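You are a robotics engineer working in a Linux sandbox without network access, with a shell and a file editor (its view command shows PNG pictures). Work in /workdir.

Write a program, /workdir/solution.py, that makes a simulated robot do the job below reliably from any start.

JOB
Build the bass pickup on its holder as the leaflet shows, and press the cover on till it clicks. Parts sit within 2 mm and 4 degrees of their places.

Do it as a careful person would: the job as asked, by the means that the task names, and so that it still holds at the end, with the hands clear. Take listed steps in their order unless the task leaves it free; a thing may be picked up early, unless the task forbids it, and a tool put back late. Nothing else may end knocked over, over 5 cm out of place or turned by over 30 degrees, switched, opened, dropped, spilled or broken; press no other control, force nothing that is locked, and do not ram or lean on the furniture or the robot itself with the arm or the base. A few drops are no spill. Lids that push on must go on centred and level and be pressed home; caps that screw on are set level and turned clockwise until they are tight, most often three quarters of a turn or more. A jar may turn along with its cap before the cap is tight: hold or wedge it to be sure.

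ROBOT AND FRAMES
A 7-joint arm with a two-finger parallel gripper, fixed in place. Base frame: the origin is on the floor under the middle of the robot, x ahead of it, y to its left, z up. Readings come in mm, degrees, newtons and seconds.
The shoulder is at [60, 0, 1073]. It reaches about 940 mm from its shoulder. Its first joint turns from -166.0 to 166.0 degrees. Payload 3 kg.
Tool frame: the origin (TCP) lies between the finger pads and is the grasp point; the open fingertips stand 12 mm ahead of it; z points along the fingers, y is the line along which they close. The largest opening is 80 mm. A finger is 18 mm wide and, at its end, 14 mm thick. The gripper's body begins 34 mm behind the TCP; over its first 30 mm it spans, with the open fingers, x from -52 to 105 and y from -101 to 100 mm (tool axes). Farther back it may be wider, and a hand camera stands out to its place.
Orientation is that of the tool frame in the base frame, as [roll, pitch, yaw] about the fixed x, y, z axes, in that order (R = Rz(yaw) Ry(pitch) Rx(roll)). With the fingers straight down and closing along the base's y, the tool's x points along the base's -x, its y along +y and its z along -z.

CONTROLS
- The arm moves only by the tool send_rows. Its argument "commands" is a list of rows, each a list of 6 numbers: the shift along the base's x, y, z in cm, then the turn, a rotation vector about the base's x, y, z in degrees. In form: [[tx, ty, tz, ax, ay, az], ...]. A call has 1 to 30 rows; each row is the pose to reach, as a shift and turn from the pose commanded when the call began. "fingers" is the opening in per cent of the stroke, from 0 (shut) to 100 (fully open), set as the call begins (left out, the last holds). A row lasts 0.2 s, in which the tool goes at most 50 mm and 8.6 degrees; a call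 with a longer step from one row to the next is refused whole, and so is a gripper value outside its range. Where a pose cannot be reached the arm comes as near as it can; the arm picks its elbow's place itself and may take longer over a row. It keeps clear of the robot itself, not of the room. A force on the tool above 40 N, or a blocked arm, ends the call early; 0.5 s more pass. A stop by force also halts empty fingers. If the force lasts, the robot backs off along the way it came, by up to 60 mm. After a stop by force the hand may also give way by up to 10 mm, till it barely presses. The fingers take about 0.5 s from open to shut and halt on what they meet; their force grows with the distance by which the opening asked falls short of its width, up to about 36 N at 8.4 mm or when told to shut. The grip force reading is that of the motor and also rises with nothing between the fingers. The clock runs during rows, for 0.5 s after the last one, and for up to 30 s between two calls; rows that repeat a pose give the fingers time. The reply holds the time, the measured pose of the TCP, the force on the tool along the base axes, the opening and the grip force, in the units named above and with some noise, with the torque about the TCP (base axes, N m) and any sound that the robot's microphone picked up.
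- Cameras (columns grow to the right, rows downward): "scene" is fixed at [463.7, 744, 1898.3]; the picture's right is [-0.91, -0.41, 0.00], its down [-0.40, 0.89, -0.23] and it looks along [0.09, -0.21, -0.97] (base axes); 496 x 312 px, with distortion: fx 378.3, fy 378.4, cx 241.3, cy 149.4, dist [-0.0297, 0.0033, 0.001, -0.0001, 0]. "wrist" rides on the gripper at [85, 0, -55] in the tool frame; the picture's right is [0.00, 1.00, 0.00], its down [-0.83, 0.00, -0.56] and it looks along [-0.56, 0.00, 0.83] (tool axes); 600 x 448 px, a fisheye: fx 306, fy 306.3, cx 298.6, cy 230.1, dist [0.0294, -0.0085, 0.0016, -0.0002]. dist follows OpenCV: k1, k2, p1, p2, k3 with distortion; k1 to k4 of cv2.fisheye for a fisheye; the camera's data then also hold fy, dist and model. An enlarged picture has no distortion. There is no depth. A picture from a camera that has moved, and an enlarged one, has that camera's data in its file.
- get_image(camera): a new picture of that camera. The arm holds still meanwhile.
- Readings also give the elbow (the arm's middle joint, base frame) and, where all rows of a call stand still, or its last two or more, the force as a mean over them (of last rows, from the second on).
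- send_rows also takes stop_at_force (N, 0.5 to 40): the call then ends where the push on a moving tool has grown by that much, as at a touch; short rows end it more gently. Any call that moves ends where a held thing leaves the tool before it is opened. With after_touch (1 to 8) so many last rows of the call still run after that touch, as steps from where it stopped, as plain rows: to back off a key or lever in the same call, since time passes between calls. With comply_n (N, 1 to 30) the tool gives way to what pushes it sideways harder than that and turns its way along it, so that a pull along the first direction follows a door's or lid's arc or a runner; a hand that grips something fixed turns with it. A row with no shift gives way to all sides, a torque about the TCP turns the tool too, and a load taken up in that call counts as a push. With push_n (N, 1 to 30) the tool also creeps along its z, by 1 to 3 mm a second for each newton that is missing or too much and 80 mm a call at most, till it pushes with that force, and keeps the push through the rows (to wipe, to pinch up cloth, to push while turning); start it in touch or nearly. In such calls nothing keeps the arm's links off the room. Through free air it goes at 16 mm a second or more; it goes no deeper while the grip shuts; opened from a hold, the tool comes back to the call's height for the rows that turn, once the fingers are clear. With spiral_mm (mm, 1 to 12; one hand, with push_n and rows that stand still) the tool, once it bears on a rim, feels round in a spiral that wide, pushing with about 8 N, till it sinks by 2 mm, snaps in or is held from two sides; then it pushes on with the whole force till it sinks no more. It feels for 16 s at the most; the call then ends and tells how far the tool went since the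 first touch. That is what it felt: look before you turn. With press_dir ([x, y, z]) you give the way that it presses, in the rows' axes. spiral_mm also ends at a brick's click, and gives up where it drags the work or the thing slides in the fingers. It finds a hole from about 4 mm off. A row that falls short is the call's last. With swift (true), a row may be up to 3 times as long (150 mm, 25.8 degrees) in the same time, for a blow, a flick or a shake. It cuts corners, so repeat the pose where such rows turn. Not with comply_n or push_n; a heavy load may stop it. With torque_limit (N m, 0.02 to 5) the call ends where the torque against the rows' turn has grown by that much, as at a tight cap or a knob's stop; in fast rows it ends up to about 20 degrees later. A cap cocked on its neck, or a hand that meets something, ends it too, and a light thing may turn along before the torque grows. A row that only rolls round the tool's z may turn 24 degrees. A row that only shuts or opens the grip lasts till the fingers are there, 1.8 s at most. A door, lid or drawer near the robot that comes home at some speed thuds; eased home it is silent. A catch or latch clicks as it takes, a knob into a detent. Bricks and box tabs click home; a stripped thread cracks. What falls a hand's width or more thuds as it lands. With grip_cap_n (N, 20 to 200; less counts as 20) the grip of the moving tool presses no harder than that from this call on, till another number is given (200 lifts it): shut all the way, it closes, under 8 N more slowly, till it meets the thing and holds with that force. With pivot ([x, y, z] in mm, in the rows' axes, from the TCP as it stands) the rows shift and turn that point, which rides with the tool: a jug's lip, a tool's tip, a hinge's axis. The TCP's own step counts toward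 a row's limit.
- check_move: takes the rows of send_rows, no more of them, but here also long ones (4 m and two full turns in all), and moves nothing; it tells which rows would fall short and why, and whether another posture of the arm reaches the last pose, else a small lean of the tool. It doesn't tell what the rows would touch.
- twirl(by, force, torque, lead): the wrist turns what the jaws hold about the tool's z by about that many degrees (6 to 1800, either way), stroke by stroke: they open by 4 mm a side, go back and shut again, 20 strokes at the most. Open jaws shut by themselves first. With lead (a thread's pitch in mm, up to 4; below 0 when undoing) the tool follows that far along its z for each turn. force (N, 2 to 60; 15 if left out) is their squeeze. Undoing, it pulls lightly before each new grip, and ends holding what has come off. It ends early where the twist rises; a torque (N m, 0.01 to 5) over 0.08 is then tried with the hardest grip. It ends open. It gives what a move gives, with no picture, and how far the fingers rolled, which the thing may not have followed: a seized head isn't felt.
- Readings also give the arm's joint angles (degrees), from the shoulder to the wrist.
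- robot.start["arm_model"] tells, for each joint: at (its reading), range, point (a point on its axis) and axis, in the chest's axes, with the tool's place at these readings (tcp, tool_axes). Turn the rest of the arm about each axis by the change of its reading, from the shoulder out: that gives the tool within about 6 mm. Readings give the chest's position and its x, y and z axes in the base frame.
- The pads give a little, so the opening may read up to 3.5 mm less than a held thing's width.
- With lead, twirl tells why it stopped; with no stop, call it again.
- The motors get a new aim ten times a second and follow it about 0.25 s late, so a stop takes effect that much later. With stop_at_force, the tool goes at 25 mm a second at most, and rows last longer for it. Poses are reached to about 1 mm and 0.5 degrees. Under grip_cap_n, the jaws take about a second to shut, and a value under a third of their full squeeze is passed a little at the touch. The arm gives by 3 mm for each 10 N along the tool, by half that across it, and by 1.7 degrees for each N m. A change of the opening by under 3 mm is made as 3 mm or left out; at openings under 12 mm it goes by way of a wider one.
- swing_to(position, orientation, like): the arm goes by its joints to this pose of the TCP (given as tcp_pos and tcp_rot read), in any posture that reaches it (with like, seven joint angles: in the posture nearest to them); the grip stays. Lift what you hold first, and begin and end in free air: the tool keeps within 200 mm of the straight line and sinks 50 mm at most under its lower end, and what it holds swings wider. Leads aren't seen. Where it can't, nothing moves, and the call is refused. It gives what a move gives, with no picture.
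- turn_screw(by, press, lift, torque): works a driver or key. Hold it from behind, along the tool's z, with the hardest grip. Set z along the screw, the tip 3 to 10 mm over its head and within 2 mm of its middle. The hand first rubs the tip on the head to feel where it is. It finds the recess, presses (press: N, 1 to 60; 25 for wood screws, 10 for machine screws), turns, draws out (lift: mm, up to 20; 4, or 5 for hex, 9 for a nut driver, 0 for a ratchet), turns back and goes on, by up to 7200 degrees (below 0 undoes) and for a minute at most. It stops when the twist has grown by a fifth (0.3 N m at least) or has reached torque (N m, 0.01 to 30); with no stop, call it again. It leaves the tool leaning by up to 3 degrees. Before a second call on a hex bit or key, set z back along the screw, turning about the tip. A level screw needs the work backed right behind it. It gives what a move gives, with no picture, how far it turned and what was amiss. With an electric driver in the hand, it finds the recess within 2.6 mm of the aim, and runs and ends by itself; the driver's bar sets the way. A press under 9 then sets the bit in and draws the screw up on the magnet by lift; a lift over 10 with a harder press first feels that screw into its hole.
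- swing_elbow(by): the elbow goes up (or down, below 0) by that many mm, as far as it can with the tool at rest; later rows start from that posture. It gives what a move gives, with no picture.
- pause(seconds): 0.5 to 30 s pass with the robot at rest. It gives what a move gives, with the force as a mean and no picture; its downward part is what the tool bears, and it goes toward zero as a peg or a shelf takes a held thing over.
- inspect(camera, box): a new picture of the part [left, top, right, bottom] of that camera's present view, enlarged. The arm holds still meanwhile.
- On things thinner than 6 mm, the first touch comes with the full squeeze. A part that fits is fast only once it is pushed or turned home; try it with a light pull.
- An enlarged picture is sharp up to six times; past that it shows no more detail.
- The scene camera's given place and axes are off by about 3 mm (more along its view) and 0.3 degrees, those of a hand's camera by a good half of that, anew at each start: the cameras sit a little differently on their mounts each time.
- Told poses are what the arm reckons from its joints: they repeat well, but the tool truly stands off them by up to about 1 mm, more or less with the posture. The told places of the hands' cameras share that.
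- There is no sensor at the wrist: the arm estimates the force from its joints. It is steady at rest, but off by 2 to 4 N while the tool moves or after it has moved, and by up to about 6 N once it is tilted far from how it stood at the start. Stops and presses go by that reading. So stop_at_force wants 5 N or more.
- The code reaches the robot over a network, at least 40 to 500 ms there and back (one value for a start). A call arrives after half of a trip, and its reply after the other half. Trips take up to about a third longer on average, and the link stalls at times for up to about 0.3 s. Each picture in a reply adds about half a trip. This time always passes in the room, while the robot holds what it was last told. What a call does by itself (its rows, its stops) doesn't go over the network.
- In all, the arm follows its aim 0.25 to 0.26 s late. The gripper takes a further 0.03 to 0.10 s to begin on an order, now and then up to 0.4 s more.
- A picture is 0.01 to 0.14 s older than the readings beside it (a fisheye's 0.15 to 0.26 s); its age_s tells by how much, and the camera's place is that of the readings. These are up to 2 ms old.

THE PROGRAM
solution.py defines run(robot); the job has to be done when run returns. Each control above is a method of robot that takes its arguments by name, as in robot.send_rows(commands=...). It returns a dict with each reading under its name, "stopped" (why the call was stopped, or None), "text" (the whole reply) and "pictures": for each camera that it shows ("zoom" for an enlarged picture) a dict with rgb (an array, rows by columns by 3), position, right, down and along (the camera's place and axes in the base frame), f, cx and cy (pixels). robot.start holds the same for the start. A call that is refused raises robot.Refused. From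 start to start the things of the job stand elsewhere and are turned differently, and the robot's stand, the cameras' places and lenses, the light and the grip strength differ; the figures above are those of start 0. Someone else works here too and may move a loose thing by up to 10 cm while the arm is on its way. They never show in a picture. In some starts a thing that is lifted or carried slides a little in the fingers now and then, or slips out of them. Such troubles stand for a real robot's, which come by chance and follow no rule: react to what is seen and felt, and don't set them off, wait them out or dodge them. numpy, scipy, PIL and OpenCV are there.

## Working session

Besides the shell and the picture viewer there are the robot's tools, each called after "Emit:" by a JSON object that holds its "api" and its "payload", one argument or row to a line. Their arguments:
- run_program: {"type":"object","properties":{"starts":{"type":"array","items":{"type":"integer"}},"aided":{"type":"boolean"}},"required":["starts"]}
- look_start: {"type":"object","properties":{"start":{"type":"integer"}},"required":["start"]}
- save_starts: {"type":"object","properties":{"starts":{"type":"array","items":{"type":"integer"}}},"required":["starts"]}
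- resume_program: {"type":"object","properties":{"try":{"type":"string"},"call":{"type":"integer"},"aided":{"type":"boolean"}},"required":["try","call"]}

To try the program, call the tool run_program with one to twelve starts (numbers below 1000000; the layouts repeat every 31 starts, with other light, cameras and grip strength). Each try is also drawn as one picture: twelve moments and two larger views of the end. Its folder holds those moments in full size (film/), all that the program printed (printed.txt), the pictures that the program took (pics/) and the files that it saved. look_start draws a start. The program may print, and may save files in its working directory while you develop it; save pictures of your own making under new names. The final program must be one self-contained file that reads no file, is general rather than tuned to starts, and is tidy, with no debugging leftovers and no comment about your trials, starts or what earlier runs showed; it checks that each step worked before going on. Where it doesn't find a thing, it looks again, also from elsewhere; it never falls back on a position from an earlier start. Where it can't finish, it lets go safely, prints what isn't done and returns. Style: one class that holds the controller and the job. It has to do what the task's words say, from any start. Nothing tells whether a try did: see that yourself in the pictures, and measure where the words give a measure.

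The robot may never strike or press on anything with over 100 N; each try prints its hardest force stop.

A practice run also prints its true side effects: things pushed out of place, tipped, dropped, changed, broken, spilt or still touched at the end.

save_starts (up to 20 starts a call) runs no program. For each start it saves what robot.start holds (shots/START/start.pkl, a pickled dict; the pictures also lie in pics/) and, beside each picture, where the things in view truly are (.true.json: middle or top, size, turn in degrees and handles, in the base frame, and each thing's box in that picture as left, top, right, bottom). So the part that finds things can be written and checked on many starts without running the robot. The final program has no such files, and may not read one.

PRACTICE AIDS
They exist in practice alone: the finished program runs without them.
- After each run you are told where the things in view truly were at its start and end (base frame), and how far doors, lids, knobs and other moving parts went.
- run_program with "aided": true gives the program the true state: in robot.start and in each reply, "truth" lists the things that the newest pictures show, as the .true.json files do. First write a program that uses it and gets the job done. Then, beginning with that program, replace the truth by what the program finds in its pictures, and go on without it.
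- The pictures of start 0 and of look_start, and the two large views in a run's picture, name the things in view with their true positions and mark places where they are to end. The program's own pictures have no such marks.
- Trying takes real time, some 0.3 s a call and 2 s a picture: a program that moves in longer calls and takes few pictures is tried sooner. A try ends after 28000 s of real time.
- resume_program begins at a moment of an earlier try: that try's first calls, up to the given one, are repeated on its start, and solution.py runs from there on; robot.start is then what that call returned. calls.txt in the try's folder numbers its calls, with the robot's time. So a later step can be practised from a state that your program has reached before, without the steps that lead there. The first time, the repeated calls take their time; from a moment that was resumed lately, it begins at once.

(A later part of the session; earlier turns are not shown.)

Emit:
{"api": "run_program", "payload": {
  "starts": [242,252,253,254,255,256,257,258,259,260,261,262],
  "aided": true
}}

```text
start 242: the program ran to its end; ended at 801 s after 425 calls; force stops 0; side effects: none; picture: runs/048_start242/film.png
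truly, at the start (base frame, mm): pickup baseplate middle [333.0, 647.0, 925.0], turned -90.0 degrees; bar magnet middle [270.0, 600.0, 912.0], turned 154.0 degrees; wound coil middle [693.0, 619.0, 907.0], turned -19.0 degrees; pole piece middle [285.0, 690.0, 918.0], turned 91.0 degrees; pole piece middle [393.0, 550.0, 909.0], turned 2.0 degrees; pole piece middle [415.0, 701.0, 909.0], turned -129.0 degrees; pole piece middle [569.0, 508.0, 909.0], turned 81.0 degrees; pickup cover middle [670.0, 527.0, 912.0], turned -146.0 degrees; leaflet middle [452.0, 353.0, 1033.0], turned 179.0 degrees
truly, at the end (base frame, mm): pickup baseplate middle [466.0, 612.0, 930.0], turned 180.0 degrees; wound coil middle [466.0, 612.0, 937.0], turned 0.0 degrees; pole piece middle [457.0, 612.0, 940.0], turned 75.0 degrees; pole piece middle [476.0, 612.0, 940.0], turned 47.0 degrees; pole piece middle [495.0, 612.0, 940.0], turned -146.0 degrees; pole piece middle [438.0, 611.0, 940.0], turned 110.0 degrees; pickup cover middle [466.0, 612.0, 936.0], turned -180.0 degrees; pickup parts board middle [315.0, 611.0, 908.0], turned -180.0 degrees; leaflet middle [452.0, 353.0, 1033.0], turned 179.0 degrees; blue bar clamp handle middle [459.0, 759.0, 747.0], turned to -0.0 degrees (shut 0.0, open 360.0); blue bar clamp pad middle [555.0, 759.0, 747.0], slid to -0.0 (shut 0.0, open 25.0); blue bar clamp jaw middle [515.0, 759.0, 734.0], slid to 0.0 (shut 0.0, open 420.0); fret spacing card middle [849.0, 601.0, 902.0], turned 118.0 degrees; blue bar clamp middle [640.0, 759.0, 734.0], turned 180.0 degrees; grey bar clamp handle middle [439.0, 769.0, 608.0], turned to 0.0 degrees (shut 0.0, open 360.0); grey bar clamp pad middle [535.0, 769.0, 608.0], slid to 0.0 (shut 0.0, open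 25.0)
truly, parts that move: blue bar clamp handle turns from 0 (shut) to 360 (open) degrees: -0 at the start, -0 to -0 on the way, -0 at the end; blue bar clamp jaw slides from 0 (shut) to 420 (open) mm: 0 at the start, 0 to 0 on the way, 0 at the end; blue bar clamp pad slides from 0 (shut) to 25 (open) mm: -0 at the start, -0 to -0 on the way, -0 at the end; grey bar clamp handle turns from 0 (shut) to 360 (open) degrees: 0 at the start, 0 to 0 on the way, 0 at the end; grey bar clamp jaw slides from 0 (shut) to 420 (open) mm: 0 at the start, 0 to 0 on the way, 0 at the end; grey bar clamp pad slides from 0 (shut) to 25 (open) mm: 0 at the start, 0 to 0 on the way, 0 at the end; outer handscrew handle turns from 0 (shut) to 360 (open) degrees: -0 at the start, -0 to -0 on the way, -0 at the end; handscrew jaw turns from -12 (shut) to 38 (open) degrees: -0 at the start, -0 to -0 on the way, -0 at the end
140 put_down magnet
194 not seated magnet
227 put_down magnet
276 put_down magnet
358 drag [-88.  -18.7   0. ] p 45 r8 room 10
798 The pickup is built, and its cover has clicked home.
801 built 8 real 1938s cpu 324s views 79

start 252: the program ran to its end; ended at 738 s after 333 calls; force stops 0; side effects: none; picture: runs/048_start252/film.png
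truly, at the start (base frame, mm): pickup baseplate middle [566.0, 381.0, 911.0], turned 145.0 degrees; bar magnet middle [589.0, 539.0, 903.0], turned -176.0 degrees; wound coil middle [764.0, 367.0, 907.0], turned -97.0 degrees; pole piece middle [374.0, 475.0, 918.0], turned 96.0 degrees; pole piece middle [472.0, 414.0, 909.0], turned -9.0 degrees; pole piece middle [355.0, 531.0, 918.0], turned -108.0 degrees; pole piece middle [477.0, 512.0, 909.0], turned -145.0 degrees; pickup cover middle [728.0, 459.0, 912.0], turned -161.0 degrees; pickup parts board middle [372.0, 427.0, 908.0], turned 177.0 degrees
truly, at the end (base frame, mm): pickup baseplate middle [515.0, 462.0, 930.0], turned 180.0 degrees; bar magnet middle [516.0, 463.0, 927.0], turned -180.0 degrees; wound coil middle [516.0, 463.0, 937.0], turned 0.0 degrees; pole piece middle [487.0, 462.0, 940.0], turned 80.0 degrees; pole piece middle [545.0, 463.0, 940.0], turned 79.0 degrees; pole piece middle [507.0, 463.0, 940.0], turned -123.0 degrees; pole piece middle [526.0, 463.0, 940.0], turned 125.0 degrees; pickup cover middle [515.0, 462.0, 936.0], turned -180.0 degrees; pickup parts board middle [372.0, 427.0, 908.0], turned 177.0 degrees; leaflet middle [505.0, 208.0, 1033.0], turned 180.0 degrees; blue bar clamp handle middle [509.0, 609.0, 747.0], turned to -0.0 degrees (shut 0.0, open 360.0); blue bar clamp pad middle [604.0, 609.0, 747.0], slid to -0.0 (shut 0.0, open 25.0); blue bar clamp jaw middle [565.0, 609.0, 734.0], slid to 0.0 (shut 0.0, open 420.0); fret spacing card middle [899.0, 451.0, 902.0], turned 118.0 degrees; blue bar clamp middle [690.0, 609.0, 734.0], turned 180.0 degrees; grey bar clamp handle middle [489.0, 619.0, 608.0], turned to 0.0 degrees (shut 0.0, open 360.0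)
truly, parts that move: blue bar clamp pad slides from 0 (shut) to 25 (open) mm: -0 at the start, -0 to -0 on the way, -0 at the end; blue bar clamp handle turns from 0 (shut) to 360 (open) degrees: -0 at the start, -0 to -0 on the way, -0 at the end; blue bar clamp jaw slides from 0 (shut) to 420 (open) mm: 0 at the start, 0 to 0 on the way, 0 at the end; outer handscrew handle turns from 0 (shut) to 360 (open) degrees: -0 at the start, -0 to -0 on the way, -0 at the end; grey bar clamp handle turns from 0 (shut) to 360 (open) degrees: 0 at the start, 0 to 0 on the way, 0 at the end; grey bar clamp jaw slides from 0 (shut) to 420 (open) mm: 0 at the start, 0 to 0 on the way, 0 at the end; handscrew jaw turns from -12 (shut) to 38 (open) degrees: -0 at the start, -0 to -0 on the way, -0 at the end; inner handscrew handle turns from 0 (shut) to 360 (open) degrees: -0 at the start, -0 to -0 on the way, -0 at the end
174 drag [-58.7  12.5   0. ] p 35 r20 room 29
584 Trying again: the cover is not where it was.
735 The pickup is built, and its cover has clicked home.
738 built 8 real 1843s cpu 291s views 67

start 253: the program ran to its end; ended at 772 s after 394 calls; force stops 0; side effects: none; picture: runs/048_start253/film.png
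truly, at the start (base frame, mm): pickup baseplate middle [298.0, 472.0, 908.0], turned -46.0 degrees; bar magnet middle [203.0, 567.0, 920.0], turned 138.0 degrees; wound coil middle [617.0, 458.0, 907.0], turned 143.0 degrees; pole piece middle [442.0, 513.0, 909.0], turned 172.0 degrees; pole piece middle [411.0, 429.0, 909.0], turned 146.0 degrees; pole piece middle [485.0, 569.0, 909.0], turned -21.0 degrees; pole piece middle [410.0, 613.0, 909.0], turned 126.0 degrees; pickup cover middle [592.0, 556.0, 912.0], turned -34.0 degrees; pickup parts board middle [210.0, 562.0, 908.0], turned 175.0 degrees; leaflet middle [351.0, 301.0, 1033.0], turned 180.0 degrees
truly, at the end (base frame, mm): pickup baseplate middle [365.0, 562.0, 930.0], turned 0.0 degrees; wound coil middle [366.0, 562.0, 937.0], turned -180.0 degrees; pole piece middle [394.0, 563.0, 940.0], turned -165.0 degrees; pole piece middle [356.0, 562.0, 940.0], turned -160.0 degrees; pole piece middle [337.0, 563.0, 940.0], turned -18.0 degrees; pole piece middle [375.0, 562.0, 940.0], turned 50.0 degrees; pickup cover middle [365.0, 562.0, 936.0], turned 0.0 degrees; pickup parts board middle [210.0, 562.0, 908.0], turned 175.0 degrees; leaflet middle [351.0, 301.0, 1033.0], turned 180.0 degrees; blue bar clamp handle middle [359.0, 709.0, 747.0], turned to -0.0 degrees (shut 0.0, open 360.0); blue bar clamp pad middle [454.0, 709.0, 747.0], slid to -0.0 (shut 0.0, open 25.0); blue bar clamp jaw middle [415.0, 709.0, 734.0], slid to 0.0 (shut 0.0, open 420.0); fret spacing card middle [749.0, 551.0, 902.0], turned 118.0 degrees; blue bar clamp middle [540.0, 709.0, 734.0], turned 180.0 degrees; grey bar clamp handle middle [339.0, 719.0, 608.0], turned to 0.0 degrees (shut 0.0, open 360.0); grey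 bar clamp pad middle [435.0, 719.0, 608.0], slid to 0.0 (shut 0.0, open 25.0)
truly, parts that move: blue bar clamp handle turns from 0 (shut) to 360 (open) degrees: -0 at the start, -0 to -0 on the way, -0 at the end; blue bar clamp jaw slides from 0 (shut) to 420 (open) mm: 0 at the start, 0 to 0 on the way, 0 at the end; blue bar clamp pad slides from 0 (shut) to 25 (open) mm: -0 at the start, -0 to -0 on the way, -0 at the end; grey bar clamp handle turns from 0 (shut) to 360 (open) degrees: 0 at the start, 0 to 0 on the way, 0 at the end; grey bar clamp pad slides from 0 (shut) to 25 (open) mm: 0 at the start, 0 to 0 on the way, 0 at the end; grey bar clamp jaw slides from 0 (shut) to 420 (open) mm: 0 at the start, 0 to 0 on the way, 0 at the end; outer handscrew handle turns from 0 (shut) to 360 (open) degrees: -0 at the start, -0 to -0 on the way, -0 at the end; handscrew jaw turns from -12 (shut) to 38 (open) degrees: -0 at the start, -0 to -0 on the way, -0 at the end
151 not seated magnet
185 put_down magnet
235 put_down magnet
627 drag [-72.8 -52.9   0. ] p 15 r20 room 35
769 The pickup is built, and its cover has clicked home.
772 built 8 real 1900s cpu 320s views 75

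start 254: the program ran to its end; ended at 810 s after 404 calls; force stops 0; side effects: none; picture: runs/048_start254/film.png
truly, at the start (base frame, mm): pickup baseplate middle [280.0, 672.0, 925.0], turned -83.0 degrees; bar magnet middle [507.0, 542.0, 903.0], turned 144.0 degrees; wound coil middle [618.0, 542.0, 907.0], turned 142.0 degrees; pole piece middle [374.0, 706.0, 909.0], turned -65.0 degrees; pole piece middle [412.0, 687.0, 905.0], turned 1.0 degrees; pole piece middle [261.0, 520.0, 909.0], turned -137.0 degrees; pole piece middle [361.0, 555.0, 909.0], turned -153.0 degrees; pickup cover middle [600.0, 690.0, 912.0], turned 138.0 degrees; pickup parts board middle [266.0, 635.0, 908.0], turned -173.0 degrees
truly, at the end (base frame, mm): pickup baseplate middle [415.0, 612.0, 930.0], turned 180.0 degrees; wound coil middle [415.0, 612.0, 937.0], turned 180.0 degrees; pole piece middle [425.0, 612.0, 940.0], turned -83.0 degrees; pole piece middle [406.0, 612.0, 940.0], turned 45.0 degrees; pole piece middle [386.0, 612.0, 940.0], turned -62.0 degrees; pole piece middle [443.0, 612.0, 940.0], turned -81.0 degrees; pickup cover middle [415.0, 612.0, 936.0], turned 180.0 degrees; pickup parts board middle [266.0, 635.0, 908.0], turned -173.0 degrees; leaflet middle [401.0, 347.0, 1033.0], turned 176.0 degrees; blue bar clamp handle middle [409.0, 759.0, 747.0], turned to -0.0 degrees (shut 0.0, open 360.0); blue bar clamp pad middle [505.0, 759.0, 747.0], slid to -0.0 (shut 0.0, open 25.0); blue bar clamp jaw middle [465.0, 759.0, 734.0], slid to 0.0 (shut 0.0, open 420.0); fret spacing card middle [799.0, 601.0, 902.0], turned 118.0 degrees; blue bar clamp middle [590.0, 759.0, 734.0], turned 180.0 degrees; grey bar clamp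 handle middle [389.0, 769.0, 608.0], turned to 0.0 degrees (shut 0.0, open 360.0); outer handscrew handle middle [795.0, 423.0, 926.0], turned to -0.0 degrees (shut 0.0, open 360.0)
truly, parts that move: blue bar clamp handle turns from 0 (shut) to 360 (open) degrees: -0 at the start, -0 to -0 on the way, -0 at the end; blue bar clamp jaw slides from 0 (shut) to 420 (open) mm: 0 at the start, 0 to 0 on the way, 0 at the end; blue bar clamp pad slides from 0 (shut) to 25 (open) mm: -0 at the start, -0 to -0 on the way, -0 at the end; grey bar clamp handle turns from 0 (shut) to 360 (open) degrees: 0 at the start, 0 to 0 on the way, 0 at the end; grey bar clamp jaw slides from 0 (shut) to 420 (open) mm: 0 at the start, 0 to 0 on the way, 0 at the end; outer handscrew handle turns from 0 (shut) to 360 (open) degrees: -0 at the start, -0 to -0 on the way, -0 at the end; handscrew jaw turns from -12 (shut) to 38 (open) degrees: -0 at the start, -0 to -0 on the way, -0 at the end; inner handscrew handle turns from 0 (shut) to 360 (open) degrees: -0 at the start, -0 to -0 on the way, -0 at the end
162 drag [-88.  -18.7   0. ] p 15 r20 room 23
518 put_down pole piece
601 drag [-45.  -77.9   0. ] p 45 r8 room 14
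674 drag [ -9.4 -89.5   0. ] p 15 r20 room 26
808 The pickup is built, and its cover has clicked home.
810 built 8 real 2017s cpu 361s views 77

start 255: the program ran to its end; ended at 641 s after 316 calls; force stops 0; side effects: none; picture: runs/048_start255/film.png
truly, at the start (base frame, mm): pickup baseplate middle [649.0, 469.0, 922.0], turned 80.0 degrees; bar magnet middle [407.0, 533.0, 903.0], turned -123.0 degrees; wound coil middle [626.0, 453.0, 907.0], turned -132.0 degrees; pole piece middle [548.0, 563.0, 909.0], turned 162.0 degrees; pickup cover middle [500.0, 360.0, 912.0], turned 167.0 degrees; leaflet middle [455.0, 208.0, 1033.0], turned 180.0 degrees
truly, at the end (base frame, mm): pickup baseplate middle [465.0, 463.0, 930.0], turned 180.0 degrees; wound coil middle [465.0, 463.0, 937.0], turned 180.0 degrees; pole piece middle [455.0, 463.0, 940.0], turned -36.0 degrees; pole piece middle [493.0, 463.0, 940.0], turned -124.0 degrees; pole piece middle [436.0, 463.0, 940.0], turned 141.0 degrees; pole piece middle [475.0, 463.0, 940.0], turned -57.0 degrees; pickup cover middle [465.0, 463.0, 936.0], turned 179.0 degrees; pickup parts board middle [307.0, 453.0, 908.0], turned 174.0 degrees; leaflet middle [455.0, 208.0, 1033.0], turned 180.0 degrees; blue bar clamp handle middle [458.0, 609.0, 747.0], turned to -0.0 degrees (shut 0.0, open 360.0); blue bar clamp pad middle [554.0, 609.0, 747.0], slid to -0.0 (shut 0.0, open 25.0); blue bar clamp jaw middle [515.0, 610.0, 734.0], slid to 0.0 (shut 0.0, open 420.0); fret spacing card middle [848.0, 451.0, 902.0], turned 118.0 degrees; blue bar clamp middle [640.0, 610.0, 734.0], turned -180.0 degrees; grey bar clamp handle middle [438.0, 619.0, 608.0], turned to 0.0 degrees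 (shut 0.0, open 360.0); outer handscrew handle middle [845.0, 273.0, 926.0], turned to -0.0 degrees (shut 0.0, open 360.0)
truly, parts that move: outer handscrew handle turns from 0 (shut) to 360 (open) degrees: -0 at the start, -0 to -0 on the way, -0 at the end; handscrew jaw turns from -12 (shut) to 38 (open) degrees: -0 at the start, -0 to -0 on the way, -0 at the end; blue bar clamp pad slides from 0 (shut) to 25 (open) mm: -0 at the start, -0 to -0 on the way, -0 at the end; inner handscrew handle turns from 0 (shut) to 360 (open) degrees: -0 at the start, -0 to -0 on the way, -0 at the end; blue bar clamp jaw slides from 0 (shut) to 420 (open) mm: 0 at the start, 0 to 0 on the way, 0 at the end; blue bar clamp handle turns from 0 (shut) to 360 (open) degrees: -0 at the start, -0 to -0 on the way, -0 at the end; grey bar clamp handle turns from 0 (shut) to 360 (open) degrees: 0 at the start, 0 to 0 on the way, 0 at the end; grey bar clamp jaw slides from 0 (shut) to 420 (open) mm: 0 at the start, 0 to 0 on the way, 0 at the end
486 drag [-88.   18.7   0. ] p 15 r-20 room 50
638 The pickup is built, and its cover has clicked home.
641 built 8 real 1677s cpu 271s views 61

start 256: the program ran to its end; ended at 763 s after 408 calls; force stops 0; side effects: none; picture: runs/048_start256/film.png
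truly, at the start (base frame, mm): pickup baseplate middle [377.0, 672.0, 913.0], turned -30.0 degrees; bar magnet middle [284.0, 597.0, 920.0], turned -90.0 degrees; wound coil middle [556.0, 663.0, 907.0], turned 18.0 degrees; pole piece middle [296.0, 536.0, 918.0], turned 114.0 degrees; pole piece middle [293.0, 443.0, 909.0], turned -145.0 degrees; pole piece middle [383.0, 543.0, 905.0], turned 91.0 degrees; pole piece middle [338.0, 545.0, 918.0], turned 16.0 degrees; pickup cover middle [640.0, 491.0, 912.0], turned -23.0 degrees; pickup parts board middle [315.0, 562.0, 908.0], turned 180.0 degrees; leaflet middle [458.0, 310.0, 1033.0], turned 180.0 degrees
truly, at the end (base frame, mm): pickup baseplate middle [466.0, 562.0, 930.0], turned 0.0 degrees; wound coil middle [466.0, 562.0, 937.0], turned 0.0 degrees; pole piece middle [457.0, 562.0, 940.0], turned 76.0 degrees; pole piece middle [476.0, 562.0, 940.0], turned -44.0 degrees; pole piece middle [495.0, 562.0, 940.0], turned 155.0 degrees; pole piece middle [438.0, 562.0, 940.0], turned -29.0 degrees; pickup cover middle [466.0, 562.0, 936.0], turned 0.0 degrees; pickup parts board middle [315.0, 562.0, 908.0], turned 180.0 degrees; leaflet middle [458.0, 310.0, 1033.0], turned 180.0 degrees; blue bar clamp handle middle [459.0, 709.0, 747.0], turned to -0.0 degrees (shut 0.0, open 360.0); blue bar clamp pad middle [554.0, 709.0, 747.0], slid to -0.0 (shut 0.0, open 25.0); blue bar clamp jaw middle [515.0, 709.0, 734.0], slid to 0.0 (shut 0.0, open 420.0); fret spacing card middle [849.0, 551.0, 902.0], turned 118.0 degrees; blue bar clamp middle [640.0, 709.0, 734.0], turned 180.0 degrees; grey bar clamp handle middle [439.0, 719.0, 608.0], turned to 0.0 degrees (shut 0.0, open 360.0); grey bar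 clamp pad middle [535.0, 719.0, 608.0], slid to 0.0 (shut 0.0, open 25.0)
truly, parts that move: blue bar clamp handle turns from 0 (shut) to 360 (open) degrees: -0 at the start, -0 to -0 on the way, -0 at the end; blue bar clamp pad slides from 0 (shut) to 25 (open) mm: -0 at the start, -0 to -0 on the way, -0 at the end; blue bar clamp jaw slides from 0 (shut) to 420 (open) mm: 0 at the start, 0 to 0 on the way, 0 at the end; grey bar clamp handle turns from 0 (shut) to 360 (open) degrees: 0 at the start, 0 to 0 on the way, 0 at the end; grey bar clamp pad slides from 0 (shut) to 25 (open) mm: 0 at the start, 0 to 0 on the way, 0 at the end; grey bar clamp jaw slides from 0 (shut) to 420 (open) mm: 0 at the start, 0 to 0 on the way, 0 at the end; outer handscrew handle turns from 0 (shut) to 360 (open) degrees: -0 at the start, -0 to -0 on the way, -0 at the end; handscrew jaw turns from -12 (shut) to 38 (open) degrees: -0 at the start, -0 to -0 on the way, -0 at the end
43 Trying again: the baseplate is not where it was.
274 Trying again: the arm cannot take the planned posture.
486 Trying again: the pole piece is not where it was.
529 Trying again: the pole piece is not where it was.
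612 put_down pole piece
760 The pickup is built, and its cover has clicked home.
762 built 8 real 1889s cpu 310s views 81

start 257: the program ran to its end; ended at 829 s after 437 calls; force stops 0; side effects: none; picture: runs/048_start257/film.png
truly, at the start (base frame, mm): pickup baseplate middle [361.0, 528.0, 917.0], turned 72.0 degrees; bar magnet middle [409.0, 358.0, 903.0], turned 9.0 degrees; wound coil middle [545.0, 363.0, 907.0], turned -29.0 degrees; pickup cover middle [692.0, 413.0, 912.0], turned -122.0 degrees; leaflet middle [455.0, 208.0, 1033.0], turned 180.0 degrees
truly, at the end (base frame, mm): pickup baseplate middle [465.0, 462.0, 930.0], turned 0.0 degrees; wound coil middle [465.0, 462.0, 937.0], turned 0.0 degrees; pole piece middle [437.0, 463.0, 940.0], turned 19.0 degrees; pole piece middle [456.0, 462.0, 940.0], turned 18.0 degrees; pole piece middle [475.0, 462.0, 940.0], turned 87.0 degrees; pole piece middle [494.0, 462.0, 940.0], turned -42.0 degrees; pickup cover middle [465.0, 462.0, 936.0], turned 0.0 degrees; pickup parts board middle [298.0, 482.0, 908.0], turned -178.0 degrees; leaflet middle [455.0, 208.0, 1033.0], turned 180.0 degrees; blue bar clamp handle middle [459.0, 609.0, 747.0], turned to -0.0 degrees (shut 0.0, open 360.0); blue bar clamp pad middle [554.0, 609.0, 747.0], slid to -0.0 (shut 0.0, open 25.0); blue bar clamp jaw middle [515.0, 609.0, 734.0], slid to 0.0 (shut 0.0, open 420.0); fret spacing card middle [849.0, 451.0, 902.0], turned 118.0 degrees; blue bar clamp middle [640.0, 609.0, 734.0], turned 180.0 degrees; grey bar clamp handle middle [439.0, 619.0, 608.0], turned to 0.0 degrees (shut 0.0, open 360.0); outer handscrew handle middle [845.0, 273.0, 926.0], turned to -0.0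 degrees (shut 0.0, open 360.0)
truly, parts that move: blue bar clamp handle turns from 0 (shut) to 360 (open) degrees: -0 at the start, -0 to -0 on the way, -0 at the end; blue bar clamp pad slides from 0 (shut) to 25 (open) mm: -0 at the start, -0 to -0 on the way, -0 at the end; blue bar clamp jaw slides from 0 (shut) to 420 (open) mm: 0 at the start, 0 to 0 on the way, 0 at the end; grey bar clamp handle turns from 0 (shut) to 360 (open) degrees: 0 at the start, 0 to 0 on the way, 0 at the end; grey bar clamp jaw slides from 0 (shut) to 420 (open) mm: 0 at the start, 0 to 0 on the way, 0 at the end; outer handscrew handle turns from 0 (shut) to 360 (open) degrees: -0 at the start, -0 to -0 on the way, -0 at the end; handscrew jaw turns from -12 (shut) to 38 (open) degrees: -0 at the start, -0 to -0 on the way, -0 at the end; inner handscrew handle turns from 0 (shut) to 360 (open) degrees: -0 at the start, -0 to -0 on the way, -0 at the end
132 put_down magnet
276 put_down pole piece
460 Trying again: the part slipped out of the fingers.
616 Trying again: the pole piece is not where it was.
680 put_down pole piece
826 The pickup is built, and its cover has clicked home.
828 built 8 real 2025s cpu 369s views 84

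start 258: the program ran to its end; ended at 553 s after 282 calls; force stops 0; side effects: none; picture: runs/048_start258/film.png
truly, at the start (base frame, mm): pickup baseplate middle [571.0, 236.0, 908.0], turned -168.0 degrees; bar magnet middle [415.0, 173.0, 919.0], turned 52.0 degrees; wound coil middle [476.0, 572.0, 907.0], turned 87.0 degrees; pole piece middle [579.0, 370.0, 909.0], turned -158.0 degrees; pole piece middle [605.0, 335.0, 909.0], turned -73.0 degrees; pole piece middle [490.0, 484.0, 909.0], turned -7.0 degrees; pole piece middle [568.0, 340.0, 909.0], turned -104.0 degrees; pickup cover middle [402.0, 343.0, 912.0], turned 72.0 degrees
truly, at the end (base frame, mm): pickup baseplate middle [488.0, 315.0, 930.0], turned -90.0 degrees; wound coil middle [488.0, 315.0, 937.0], turned 90.0 degrees; pole piece middle [488.0, 344.0, 940.0], turned -170.0 degrees; pole piece middle [488.0, 306.0, 940.0], turned -117.0 degrees; pole piece middle [488.0, 286.0, 940.0], turned -40.0 degrees; pole piece middle [488.0, 325.0, 940.0], turned -105.0 degrees; pickup cover middle [488.0, 315.0, 936.0], turned 90.0 degrees; pickup parts board middle [488.0, 165.0, 908.0], turned -90.0 degrees; leaflet middle [742.0, 305.0, 1033.0], turned -90.0 degrees; blue bar clamp handle middle [341.0, 308.0, 747.0], turned to -0.0 degrees (shut 0.0, open 360.0); blue bar clamp pad middle [341.0, 404.0, 747.0], slid to -0.0 (shut 0.0, open 25.0); blue bar clamp jaw middle [340.0, 365.0, 734.0], slid to 0.0 (shut 0.0, open 420.0); fret spacing card middle [499.0, 698.0, 902.0], turned -152.0 degrees; blue bar clamp middle [340.0, 490.0, 734.0], turned -90.0 degrees; grey bar clamp handle middle [331.0, 288.0, 608.0], turned to 0.0 degrees (shut 0.0, open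 360.0); grey bar clamp pad middle [331.0, 384.0, 608.0], slid to 0.0 (shut 0.0, open 25.0)
truly, parts that move: outer handscrew handle turns from 0 (shut) to 360 (open) degrees: -0 at the start, -0 to -0 on the way, -0 at the end; blue bar clamp handle turns from 0 (shut) to 360 (open) degrees: -0 at the start, -0 to -0 on the way, -0 at the end; blue bar clamp jaw slides from 0 (shut) to 420 (open) mm: 0 at the start, 0 to 0 on the way, 0 at the end; blue bar clamp pad slides from 0 (shut) to 25 (open) mm: -0 at the start, -0 to -0 on the way, -0 at the end; grey bar clamp handle turns from 0 (shut) to 360 (open) degrees: 0 at the start, 0 to 0 on the way, 0 at the end; grey bar clamp jaw slides from 0 (shut) to 420 (open) mm: 0 at the start, 0 to 0 on the way, 0 at the end; grey bar clamp pad slides from 0 (shut) to 25 (open) mm: 0 at the start, 0 to 0 on the way, 0 at the end; handscrew jaw turns from -12 (shut) to 38 (open) degrees: -0 at the start, -0 to -0 on the way, -0 at the end
550 The pickup is built, and its cover has clicked home.
553 built 8 real 1377s cpu 219s views 55

start 259: the program ran to its end; ended at 722 s after 340 calls; force stops 0; side effects: none; picture: runs/048_start259/film.png
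truly, at the start (base frame, mm): pickup baseplate middle [326.0, 450.0, 925.0], turned 136.0 degrees; bar magnet middle [434.0, 588.0, 903.0], turned -68.0 degrees; wound coil middle [680.0, 437.0, 907.0], turned -26.0 degrees; pole piece middle [442.0, 390.0, 909.0], turned 17.0 degrees; pole piece middle [593.0, 450.0, 909.0], turned 142.0 degrees; pole piece middle [614.0, 377.0, 909.0], turned 112.0 degrees; pole piece middle [558.0, 568.0, 909.0], turned 124.0 degrees; pickup cover middle [759.0, 543.0, 912.0], turned 119.0 degrees; leaflet middle [505.0, 258.0, 1033.0], turned 180.0 degrees; pickup parts board middle [350.0, 499.0, 908.0], turned 178.0 degrees
truly, at the end (base frame, mm): pickup baseplate middle [516.0, 512.0, 930.0], turned -180.0 degrees; wound coil middle [516.0, 512.0, 937.0], turned 0.0 degrees; pole piece middle [526.0, 512.0, 940.0], turned 122.0 degrees; pole piece middle [545.0, 512.0, 940.0], turned 160.0 degrees; pole piece middle [507.0, 512.0, 940.0], turned 170.0 degrees; pole piece middle [487.0, 512.0, 940.0], turned -161.0 degrees; pickup cover middle [516.0, 512.0, 936.0], turned 180.0 degrees; pickup parts board middle [350.0, 499.0, 908.0], turned 178.0 degrees; leaflet middle [505.0, 258.0, 1033.0], turned 180.0 degrees; blue bar clamp handle middle [508.0, 659.0, 747.0], turned to -0.0 degrees (shut 0.0, open 360.0); blue bar clamp pad middle [604.0, 659.0, 747.0], slid to -0.0 (shut 0.0, open 25.0); blue bar clamp jaw middle [565.0, 660.0, 734.0], slid to 0.0 (shut 0.0, open 420.0); fret spacing card middle [898.0, 501.0, 902.0], turned 118.0 degrees; blue bar clamp middle [690.0, 660.0, 734.0], turned -180.0 degrees; grey bar clamp handle middle [488.0, 669.0, 608.0], turned to 0.0 degrees (shut 0.0, open 360.0);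 grey bar clamp pad middle [584.0, 669.0, 608.0], slid to 0.0 (shut 0.0, open 25.0)
truly, parts that move: blue bar clamp handle turns from 0 (shut) to 360 (open) degrees: -0 at the start, -0 to -0 on the way, -0 at the end; blue bar clamp pad slides from 0 (shut) to 25 (open) mm: -0 at the start, -0 to -0 on the way, -0 at the end; blue bar clamp jaw slides from 0 (shut) to 420 (open) mm: 0 at the start, 0 to 0 on the way, 0 at the end; grey bar clamp handle turns from 0 (shut) to 360 (open) degrees: 0 at the start, 0 to 0 on the way, 0 at the end; grey bar clamp jaw slides from 0 (shut) to 420 (open) mm: 0 at the start, 0 to 0 on the way, 0 at the end; grey bar clamp pad slides from 0 (shut) to 25 (open) mm: 0 at the start, 0 to 0 on the way, 0 at the end; outer handscrew handle turns from 0 (shut) to 360 (open) degrees: -0 at the start, -0 to -0 on the way, -0 at the end; handscrew jaw turns from -12 (shut) to 38 (open) degrees: -0 at the start, -0 to -0 on the way, -0 at the end
500 drag [-72.8 -52.9   0. ] p 45 r20 room 20
580 drag [-30. -52.   0.] p 15 r20 room 42
719 The pickup is built, and its cover has clicked home.
722 built 8 real 1835s cpu 311s views 67

start 260: the program ran to its end; ended at 778 s after 371 calls; force stops 0; side effects: none; picture: runs/048_start260/film.png
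truly, at the start (base frame, mm): pickup baseplate middle [309.0, 614.0, 925.0], turned -90.0 degrees; bar magnet middle [549.0, 572.0, 911.0], turned 78.0 degrees; wound coil middle [579.0, 577.0, 907.0], turned -70.0 degrees; pole piece middle [643.0, 479.0, 909.0], turned 84.0 degrees; pole piece middle [510.0, 642.0, 909.0], turned -126.0 degrees; pole piece middle [415.0, 448.0, 909.0], turned 93.0 degrees; pole piece middle [343.0, 437.0, 909.0], turned -8.0 degrees; pickup cover middle [679.0, 556.0, 912.0], turned 128.0 degrees; leaflet middle [455.0, 308.0, 1033.0], turned 180.0 degrees; pickup parts board middle [292.0, 579.0, 908.0], turned -180.0 degrees
truly, at the end (base frame, mm): pickup baseplate middle [466.0, 562.0, 930.0], turned 180.0 degrees; wound coil middle [466.0, 562.0, 937.0], turned 180.0 degrees; pole piece middle [476.0, 563.0, 940.0], turned 101.0 degrees; pole piece middle [495.0, 563.0, 940.0], turned -160.0 degrees; pole piece middle [438.0, 562.0, 940.0], turned 138.0 degrees; pole piece middle [457.0, 562.0, 940.0], turned 50.0 degrees; pickup cover middle [466.0, 562.0, 936.0], turned 180.0 degrees; pickup parts board middle [292.0, 579.0, 908.0], turned -180.0 degrees; leaflet middle [455.0, 308.0, 1033.0], turned 180.0 degrees; blue bar clamp handle middle [459.0, 709.0, 747.0], turned to -0.0 degrees (shut 0.0, open 360.0); blue bar clamp pad middle [554.0, 709.0, 747.0], slid to -0.0 (shut 0.0, open 25.0); blue bar clamp jaw middle [515.0, 709.0, 734.0], slid to 0.0 (shut 0.0, open 420.0); fret spacing card middle [849.0, 551.0, 902.0], turned 118.0 degrees; blue bar clamp middle [640.0, 709.0, 734.0], turned 180.0 degrees; grey bar clamp handle middle [439.0, 719.0, 608.0], turned to 0.0 degrees (shut 0.0, open 360.0);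 grey bar clamp pad middle [535.0, 719.0, 608.0], slid to 0.0 (shut 0.0, open 25.0)
truly, parts that move: blue bar clamp handle turns from 0 (shut) to 360 (open) degrees: -0 at the start, -0 to -0 on the way, -0 at the end; blue bar clamp jaw slides from 0 (shut) to 420 (open) mm: 0 at the start, 0 to 0 on the way, 0 at the end; blue bar clamp pad slides from 0 (shut) to 25 (open) mm: -0 at the start, -0 to -0 on the way, -0 at the end; grey bar clamp handle turns from 0 (shut) to 360 (open) degrees: 0 at the start, 0 to 0 on the way, 0 at the end; grey bar clamp jaw slides from 0 (shut) to 420 (open) mm: 0 at the start, 0 to 0 on the way, 0 at the end; grey bar clamp pad slides from 0 (shut) to 25 (open) mm: 0 at the start, 0 to 0 on the way, 0 at the end; outer handscrew handle turns from 0 (shut) to 360 (open) degrees: -0 at the start, -0 to -0 on the way, -0 at the end; handscrew jaw turns from -12 (shut) to 38 (open) degrees: -0 at the start, -0 to -0 on the way, -0 at the end
134 Trying again: something keeps the fingers from the magnet.
194 put_down magnet
616 drag [-72.8 -52.9   0. ] p 35 r20 room 28
774 The pickup is built, and its cover has clicked home.
778 built 8 real 1891s cpu 310s views 72

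start 261: the program ran to its end; ended at 2226 s after 1035 calls; force stops 0; side effects: none; picture: runs/048_start261/film.png
truly, at the start (base frame, mm): 
truly, at the end (base frame, mm): pickup baseplate middle [415.0, 612.0, 930.0], turned -180.0 degrees; wound coil middle [416.0, 612.0, 937.0], turned 0.0 degrees; pole piece middle [394.0, 736.0, 905.0], turned -121.0 degrees; pole piece middle [310.0, 641.0, 905.0], turned 26.0 degrees; pole piece middle [345.0, 511.0, 905.0], turned 9.0 degrees; pole piece middle [387.0, 612.0, 940.0], turned 105.0 degrees; pickup cover middle [569.0, 538.0, 912.0], turned 140.0 degrees; leaflet middle [407.0, 370.0, 1033.0], turned 179.0 degrees; pickup parts board middle [258.0, 619.0, 908.0], turned -174.0 degrees; blue bar clamp handle middle [409.0, 759.0, 747.0], turned to -0.0 degrees (shut 0.0, open 360.0); blue bar clamp jaw middle [465.0, 759.0, 734.0], slid to 0.0 (shut 0.0, open 420.0); blue bar clamp pad middle [505.0, 759.0, 747.0], slid to -0.0 (shut 0.0, open 25.0)
truly, parts that move: blue bar clamp handle turns from 0 (shut) to 360 (open) degrees: -0 at the start, -0 to -0 on the way, -0 at the end; blue bar clamp jaw slides from 0 (shut) to 420 (open) mm: 0 at the start, 0 to 0 on the way, 0 at the end; blue bar clamp pad slides from 0 (shut) to 25 (open) mm: -0 at the start, -0 to -0 on the way, -0 at the end; grey bar clamp handle turns from 0 (shut) to 360 (open) degrees: 0 at the start, 0 to 0 on the way, 0 at the end; grey bar clamp jaw slides from 0 (shut) to 420 (open) mm: 0 at the start, 0 to 0 on the way, 0 at the end; grey bar clamp pad slides from 0 (shut) to 25 (open) mm: 0 at the start, 0 to 0 on the way, 0 at the end; outer handscrew handle turns from 0 (shut) to 360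 (open) degrees: -0 at the start, -0 to -0 on the way, -0 at the end; handscrew jaw turns from -12 (shut) to 38 (open) degrees: -0 at the start, -0 to -0 on the way, -0 at the end
523 drag [-45.  -77.9   0. ] p 45 r8 room 5
731 put_down cover
744 Trying again: the cover does not go into its seat.
752 not seated pole piece
759 not seated pole piece
767 not seated pole piece
774 not seated pole piece
782 not seated coil
789 not seated magnet
800 not seated baseplate
890 Trying again: something keeps the fingers from the pole piece.
992 put_down coil
1041 Trying again: the part slipped out of the fingers.
1110 Trying again: something keeps the fingers from the baseplate.
1186 Trying again: something keeps the fingers from the baseplate.
1264 Trying again: something keeps the fingers from the baseplate.
1334 Trying again: something keeps the fingers from the baseplate.
1412 put_down baseplate
1479 Trying again: the arm cannot take the planned posture.
1517 Trying again: the magnet is not where it was.
1765 put_down pole piece
1892 put_down pole piece
1903 Trying again: the part slipped out of the fingers.
1981 put_down pole piece
2033 put_down pole piece
2039 Trying again: the part slipped out of the fingers.
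2073 Trying again: the pole piece cannot be reached.
2143 put_down pole piece
2201 put_down pole piece
2201 Trying again: there is no clear way for the arm.
2207 put_down pole piece
2207 Trying again: there is no clear way for the arm.
2207 Giving up: there is no clear way for the arm. Not done: seat the pole piece, seat the pole piece, seat the pol
2207 put_down pole piece
2226 built 4 real 3829s cpu 933s views 210

start 262: the program ran to its end; ended at 610 s after 319 calls; force stops 0; side effects: none; picture: runs/048_start262/film.png
truly, at the start (base frame, mm): pickup baseplate middle [270.0, 673.0, 925.0], turned -93.0 degrees; bar magnet middle [251.0, 528.0, 915.0], turned -80.0 degrees; wound coil middle [535.0, 540.0, 907.0], turned 79.0 degrees; pole piece middle [392.0, 714.0, 909.0], turned 74.0 degrees; pole piece middle [460.0, 681.0, 909.0], turned -82.0 degrees; pole piece middle [324.0, 700.0, 909.0], turned -116.0 degrees; pickup cover middle [577.0, 656.0, 912.0], turned 102.0 degrees; leaflet middle [405.0, 358.0, 1033.0], turned 180.0 degrees
truly, at the end (base frame, mm): pickup baseplate middle [415.0, 612.0, 930.0], turned 180.0 degrees; wound coil middle [415.0, 612.0, 937.0], turned 0.0 degrees; pole piece middle [424.0, 612.0, 940.0], turned 45.0 degrees; pole piece middle [443.0, 612.0, 940.0], turned -112.0 degrees; pole piece middle [387.0, 612.0, 940.0], turned -179.0 degrees; pole piece middle [405.0, 612.0, 940.0], turned -130.0 degrees; pickup cover middle [415.0, 612.0, 936.0], turned -180.0 degrees; pickup parts board middle [250.0, 639.0, 908.0], turned 177.0 degrees; leaflet middle [405.0, 358.0, 1033.0], turned 180.0 degrees; blue bar clamp handle middle [408.0, 759.0, 747.0], turned to -0.0 degrees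 (shut 0.0, open 360.0); blue bar clamp pad middle [504.0, 759.0, 747.0], slid to -0.0 (shut 0.0, open 25.0); blue bar clamp jaw middle [465.0, 760.0, 734.0], slid to 0.0 (shut 0.0, open 420.0); fret spacing card middle [798.0, 601.0, 902.0], turned 118.0 degrees; blue bar clamp middle [590.0, 760.0, 734.0], turned -180.0 degrees; grey bar clamp handle middle [388.0, 769.0, 608.0], turned to 0.0 degrees (shut 0.0, open 360.0); outer handscrew handle middle [795.0, 423.0, 926.0], turned to -0.0 degrees (shut 0.0, open 360.0)
truly, parts that move: blue bar clamp handle turns from 0 (shut) to 360 (open) degrees: -0 at the start, -0 to -0 on the way, -0 at the end; blue bar clamp pad slides from 0 (shut) to 25 (open) mm: -0 at the start, -0 to -0 on the way, -0 at the end; blue bar clamp jaw slides from 0 (shut) to 420 (open) mm: 0 at the start, 0 to 0 on the way, 0 at the end; grey bar clamp handle turns from 0 (shut) to 360 (open) degrees: 0 at the start, 0 to 0 on the way, 0 at the end; grey bar clamp jaw slides from 0 (shut) to 420 (open) mm: 0 at the start, 0 to 0 on the way, 0 at the end; outer handscrew handle turns from 0 (shut) to 360 (open) degrees: -0 at the start, -0 to -0 on the way, -0 at the end; handscrew jaw turns from -12 (shut) to 38 (open) degrees: -0 at the start, -0 to -0 on the way, -0 at the end
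464 drag [-45.  -77.9   0. ] p 35 r20 room 27
608 The pickup is built, and its cover has clicked home.
610 built 8 real 1654s cpu 269s views 61
```

```bash
cd /workdir; grep -n "" runs/048_start261/log.txt | awk -F: '{split($2,a," "); if (a[1]>=520 && a[1]<=900) print}' | grep -v swing | cut -c1-190 | head -120
```

```text
179:523  fit#49 rest cove v[49, 50] 0.45 [621.2 696.9 899.0 h23.5 t0.0] d [ 2.9  0.5 -1.   0.  -0.  -0.2] E [-1.4 -0.3 -1.3]
180:523 plan st16 cover None
181:523 !! drag [-45.  -77.9   0. ] p 45 r8 room 5
187:566    sent [  0.   0. -17.] err [0.  0.7 3.1] q [  94   86  -80   63   46   51 -136] room 2 F [2.8 1.3 4.2]
188:566   feel left 3.1 F [2.8 1.3 4.2]
189:567    sent [ 0.  0. -1.] err [0.2 0.6 3.9] q [  94   86  -80   64   46   51 -136] room 2 F [2.6 1.1 6. ]
190:573    sent [-45.  -77.9   0. ] err [0.  1.2 4.2] q [ 112   81  -79   94   51   39 -146] room 24 F [3.3 3.3 8.1]
191:573   feel left 4.2 F [3.3 3.3 8.1]
197:592 survey v51 cove[576.0 623.8 900.1 h15.7 t0.1]0.35
198:592 -- advance 7
199:592 plan st18 cover ('[551.4 616.9 923.4 h15.7 t160.1]', 'w', 30.8, 'p', 20, 2.7, 40.8)
203:603  fit#50 rest cove v[55, 56] 0.46 [578.0 626.1 899.7 h16.0 t0.1] d [ 2.6  1.6 -0.4 -0.   0.   0.2] E [ 0.1  0.1 -0.6]
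204:603 plan st19 cover ('[553.5 619.1 923.0 h16.0 t160.1]', 'w', 30.8, 'p', 20, 2.4, 40.8)
206:636    sent [  0.   0. -16.] err [-0.3  0.2  0.3] q [  51   44    3   76  -20   45 -131] room 23 F [0.4 0.6 0.1]
207:639    sent [  0.   0. -22.] err [-0.1 -0.  -0.1] q [  51   46    2   77  -20   43 -130] room 13 F [2.4 1.7 0.1]
208:639   feel left -0.1 F [2.4 1.7 0.1]
209:640  fit#51 rest cove v[56, 57] 0.61 [577.9 626.0 899.2 h16.0 t0.1] d [-0.2 -0.1 -0.5  0.   0.   0. ] E [-0.1 -0.  -1.1]
210:644    sent [-0.1 -0.2 -2.5] err [-0.1  0.1  0.3] q [  51   46    2   77  -20   43 -130] room 12 F [ 2.7  1.7 -0.1]
211:644   feel left 0.3 F [ 2.7  1.7 -0.1]
212:645    sent [0. 0. 0.] err [-0.1  0.1  0.3] q [  51   46    2   77  -20   43 -130] room 12 F [ 2.7  1.5 -0.1]
213:646    sent [0. 0. 8.] err [-0.1 -0.  -0.4] q [  51   45    3   77  -20   44 -130] room 15 F [ 2.   1.1 -0.8]
214:647 TOOK cover w 30.3
216:650  fit#52 held cove v[58] 0.17 [415.8 585.0 965.0 h0.1 t6.2] d [-0.3  0.1  0.3  0.  -6.2  0. ] E [-0.4  1.1 11.6]
217:650  fit#53 _fit coil v[58] 0.42 [416.3 612.2 930.6 h-0.1 t0.1] d [ 0.3 -0.1 -0.   0.   0.  -0.1] E [2.3 0.2 0.4]
218:654    sent [  0.   0. -12.] err [ 0.1 -0.2  4.1] q [ 65  27   0  98 -25  49 -99] room 50 F [ 0.  -2.7  7. ]
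219:655  fit#54 held cove v[59] 0.25 [415.5 611.5 944.9 h-0.4 t9.4] d [-1.9 -0.2 -8.1  0.1  9.9 -0.3] E [-0.6  0.4  1.4]
220:655  fit#55 _fit coil v[58, 59] 0.26 [414.0 612.2 930.6 h-0.1 t0.1] d [-2.2  0.   0.  -0.  -0.   0. ] E [  1.1 -24.8  -0.6]
221:658    sent [ 0.   0.  -2.5] err [ 0.8 -1.1  5. ] q [ 65  27   0  98 -25  49 -99] room 50 F [ 2.4 -3.5  7.9]
222:660    sent [-0.5  0.7 -3. ] err [ 0.8 -0.3  7.1] q [ 64  27   1  98 -25  49 -99] room 50 F [ 1.7 -4.5 12.2]
223:662    sent [-0.2 -0.2 -2.5] err [ 1.5 -0.3  9.5] q [  64   28    1   97  -25   49 -100] room 50 F [ 1.8 -4.3 14.6]
224:664    sent [-0.5 -0.1 -2.4] err [ 2.3 -0.5 11.2] q [ 64  27   1  98 -25  49 -99] room 50 F [ 3.1 -4.1 17.5]
225:665    sent [-0.7  0.1 -2. ] err [ 2.9 -0.1 13. ] q [  64   28    1   97  -25   49 -100] room 50 F [ 3.3 -5.5 20.7]
226:667    sent [-0.7 -0.2 -1.9] err [ 3.2  0.4 14.6] q [ 64  28   1  98 -25  49 -99] room 50 F [ 4.3 -5.6 23.3]
227:669    sent [-0.4 -0.4 -1.7] err [ 3.1  1.1 16.1] q [ 64  28   1  98 -25  48 -99] room 50 F [ 4.5 -3.8 24.5]
228:669   lined [0.26, 1.22, 2.7, 0.6, -0.16, 0.14] calls 7
229:669   stop [390.3 614.3 970.4] F [ 1.4 -0.7  5.1] w 30.9 row 7: the force on the tool changed by as much as was asked
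230:671   feel left 36.6 F [ 1.4 -0.7  5.1]
231:675  fit#56 held cove v[60] 0.37 [415.7 611.7 943.4 h0.2 t6.0] d [ 0.2 -0.3 -4.4  0.2  5.9  0.6] E [-0.  -1.3 -1. ]
232:675  fit#57 _fit coil v[58, 60] 0.26 [414.0 612.2 930.7 h-0.1 t0.1] d [-2.2 -0.   0.  -0.  -0.   0. ] E [  3.3 -29.8   0.4]
233:680   lined [-0.14, -0.19, -0.7, -0.22, -0.32, -0.08] calls 2
234:680   stop [387.5 613.  966.8] F [0.8 1.4 0.9] w 30.6 row 8: the force on the tool changed by as much as was asked
235:682   feel left 17.7 F [0.8 1.4 0.9]
236:685  fit#58 held cove v[61] 0.38 [416.3 612.3 949.0 h-0.2 t0.2] d [ 0.   0.  -0.1  0.  -0.   0. ] E [-0.7 -0.7 -1.3]
237:685  fit#59 _fit coil v[58, 61] 0.26 [414.0 612.2 930.7 h-0.1 t0.1] d [-2.2 -0.   0.  -0.  -0.   0. ] E [  4.5 -30.7   0.4]
238:690   lined [0.19, 0.09, -0.2, -0.01, 0.36, -0.06] calls 2
239:690   stop [388.6 612.8 967. ] F [0.5 0.5 1.8] w 30.6 row 8: the force on the tool changed by as much as was asked
240:693   feel left 17.6 F [0.5 0.5 1.8]
241:696  fit#60 held cove v[62] 0.40 [416.7 612.2 948.8 h-0.2 t0.2] d [ 0.   0.  -0.1  0.  -0.  -0. ] E [-0.3 -1.7 -0.5]
242:696  fit#61 _fit coil v[58, 62] 0.26 [414.0 612.2 930.7 h-0.1 t0.1] d [-2.3 -0.   0.  -0.  -0.  -0. ] E [  3.5 -30.7   0.4]
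243:704   lined [0.11, 0.17, -0.51, -0.18, -0.14, 0.05] calls 4
244:704   stop [386.6 613.  966.9] F [1.4 1.1 0.6] w 30.6 row 8: the force on the tool changed by as much as was asked
245:707   feel left 17.5 F [1.4 1.1 0.6]
246:710  fit#62 held cove v[63] 0.39 [416.8 612.1 948.7 h-0.1 t0.3] d [-0.   0.  -0.1  0.   0.  -0. ] E [-0.2 -0.9 -0.6]
247:710  fit#63 _fit coil v[58, 63] 0.26 [414.0 612.2 930.6 h-0.1 t0.1] d [-2.2 -0.  -0.  -0.  -0.   0. ] E [  3.4 -30.7   0.4]
248:713   lined [-0.02, 0.11, -0.31, 0.29, 0.18, 0.04] calls 1
249:713   stop [388.  613.9 966.7] F [0.7 0.  0.6] w 30.6 row 8: the force on the tool changed by as much as was asked
250:716   feel left 17.7 F [0.7 0.  0.6]
251:719  fit#64 held cove v[64] 0.36 [416.8 612.0 948.7 h-0.1 t0.4] d [ 0.  0. -0.  0. -0.  0.] E [-0.3 -1.  -0.6]
252:719  fit#65 _fit coil v[58, 64] 0.26 [414.0 612.2 930.6 h-0.1 t0.1] d [-2.2 -0.   0.  -0.  -0.  -0. ] E [  3.5 -31.7   0.4]
253:726   lined [-0.21, -0.17, 0.15, 0.14, -0.07, -0.04] calls 3
254:726   stop [387.4 611.3 966.8] F [-0.4  0.7  0.8] w 30.6 row 8: the force on the tool changed by as much as was asked
255:728   feel left 17.5 F [-0.4  0.7  0.8]
256:731 !! put_down cover
258:735  fit#66 held cove v[65] 0.47 [567.7 536.7 935.6 h-39.5 t6.2] d [ 0.  -0.1 -0.3  0.   0.1 -0. ] E [-0.3 -1.8 -0.7]
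259:738    sent [ -1.9   2.5 -28.1] err [-0.2  0.1  1.6] q [ 55  44  -1  74 -28  67 -73] room 30 F [0.6 0.1 1. ]
260:740    sent [  0.   0. -11.] err [-0.2  1.   1.7] q [ 55  45  -1  74 -28  67 -72] room 25 F [0.5 0.4 2.9]
261:740   feel left 1.7 F [0.5 0.4 2.9]
262:742    sent [0. 0. 0.] err [-0.1  0.2  0.6] q [ 55  45  -1  74 -28  66 -72] room 25 F [0.4 0.  0.4]
263:744 !! Trying again: the cover does not go into its seat.
266:752  fit#67 rest pole v[66, 67] 0.02 [406.2 612.1 930.7 h180.0 t0.0] d [-0.  -0.4  0.   0.1 -0.   0. ] E [ 21.8 -19.5   0.2]
267:752 !! not seated pole piece
270:759  fit#68 rest pole v[68, 69] 0.18 [389.0 615.0 930.5 h179.3 t21.1] d [ -0.3   2.8  -0.1 -17.7 -11.4  -0.2] E [ 15.4 -10.   -0.7]
271:759 !! not seated pole piece
274:767  fit#69 rest pole v[70, 71] 0.02 [424.2 611.5 931.0 h-0.5 t0.0] d [ 0.1 -1.   0.   0.  -0.1 -0. ] E [ 26.  -24.5   0.5]
275:767 !! not seated pole piece
278:774  fit#70 rest pole v[72, 73] 0.03 [443.7 613.0 930.3 h-0.3 t0.0] d [-0.1  0.4 -0.   0.1 -0.1  0. ] E [ 48.7 -12.2  -0.1]
279:774 !! not seated pole piece
282:782  fit#71 rest coil v[74, 75] 0.06 [416.5 613.2 931.0 h0.0 t0.0] d [-0.2  1.   0.3  0.  -0.   0.2] E [ 15.6 -27.1   0.7]
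283:782 !! not seated coil
286:789  fit#72 rest magn v[76, 77] 0.06 [415.0 612.8 923.9 h0.2 t0.0] d [ 0.1  0.2 -0.  -0.  -0.  -0.2] E [ 13.8 -29.2  -0.1]
287:789 !! not seated magnet
292:800  fit#73 rest base v[78, 79] 0.07 [413.8 612.1 921.6 h-0.7 t0.0] d [-0.4  1.   0.4 -0.2 -0.1 -0.4] E [-30.9  -8.3  -0.3]
293:800 !! not seated baseplate
296:812 survey v80 cove[565.8 536.3 900.0 h140.1 t0.0]0.35 pole[404.0 553.9 907.7 h-95.9 t90.0]0.07 pole[383.0 634.7 922.0 h-0.0 t0.0]0.07 pole[444.4 653.3 900.0 h-0.0 t0.0]0.06 pole[417.8 5
297:812 -- advance 0
298:812 plan st21 baseplate ('[367.2 627.7 958.4 h61.8 t170.0]', 'w', 3, 'p', 10, 0.7, 13)
301:825  fit#74 rest base v[84, 85] 0.43 [410.4 643.1 921.5 h17.3 t0.0] d [  5.4  -3.3 -16.5   0.    0.    0.5] E [-1.1  0.1 -0.4]
302:825 plan st22 baseplate None
303:825 plan st23 pole piece ('[381.4 634.7 947.5 h-0.1 t152.0]', 'w', 9.5, 'p', 28, 0.8, 19.5)
307:864  fit#75 rest pole v[86, 87] 0.64 [383.0 636.4 929.6 h0.4 t0.0] d [ 0.   1.7  7.6 -0.   0.   0.4] E [-1.   0.4 -0.9]
308:864 plan st24 pole piece ('[381.4 636.4 955.1 h-0.1 t152.0]', 'w', 9.5, 'p', 28, 0.5, 19.5)
310:886   feel left 1.9 F [1.3 0.8 4.6]
311:888  fit#76 rest pole v[87, 88] 0.50 [382.7 636.2 928.3 h-0.4 t0.0] d [-0.3 -0.2 -1.3  0.   0.  -0.3] E [-1.3  0.2 -2.2]
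312:890    sent [-0.3 -0.2 -3.3] err [0.2 0.1 5.1] q [ 66  31   2  95 -37  49 -89] room 50 F [ 0.9 -0.7  9.4]
313:890   feel left 5.1 F [ 0.9 -0.7  9.4]
314:890 !! Trying again: something keeps the fingers from the pole piece.
```

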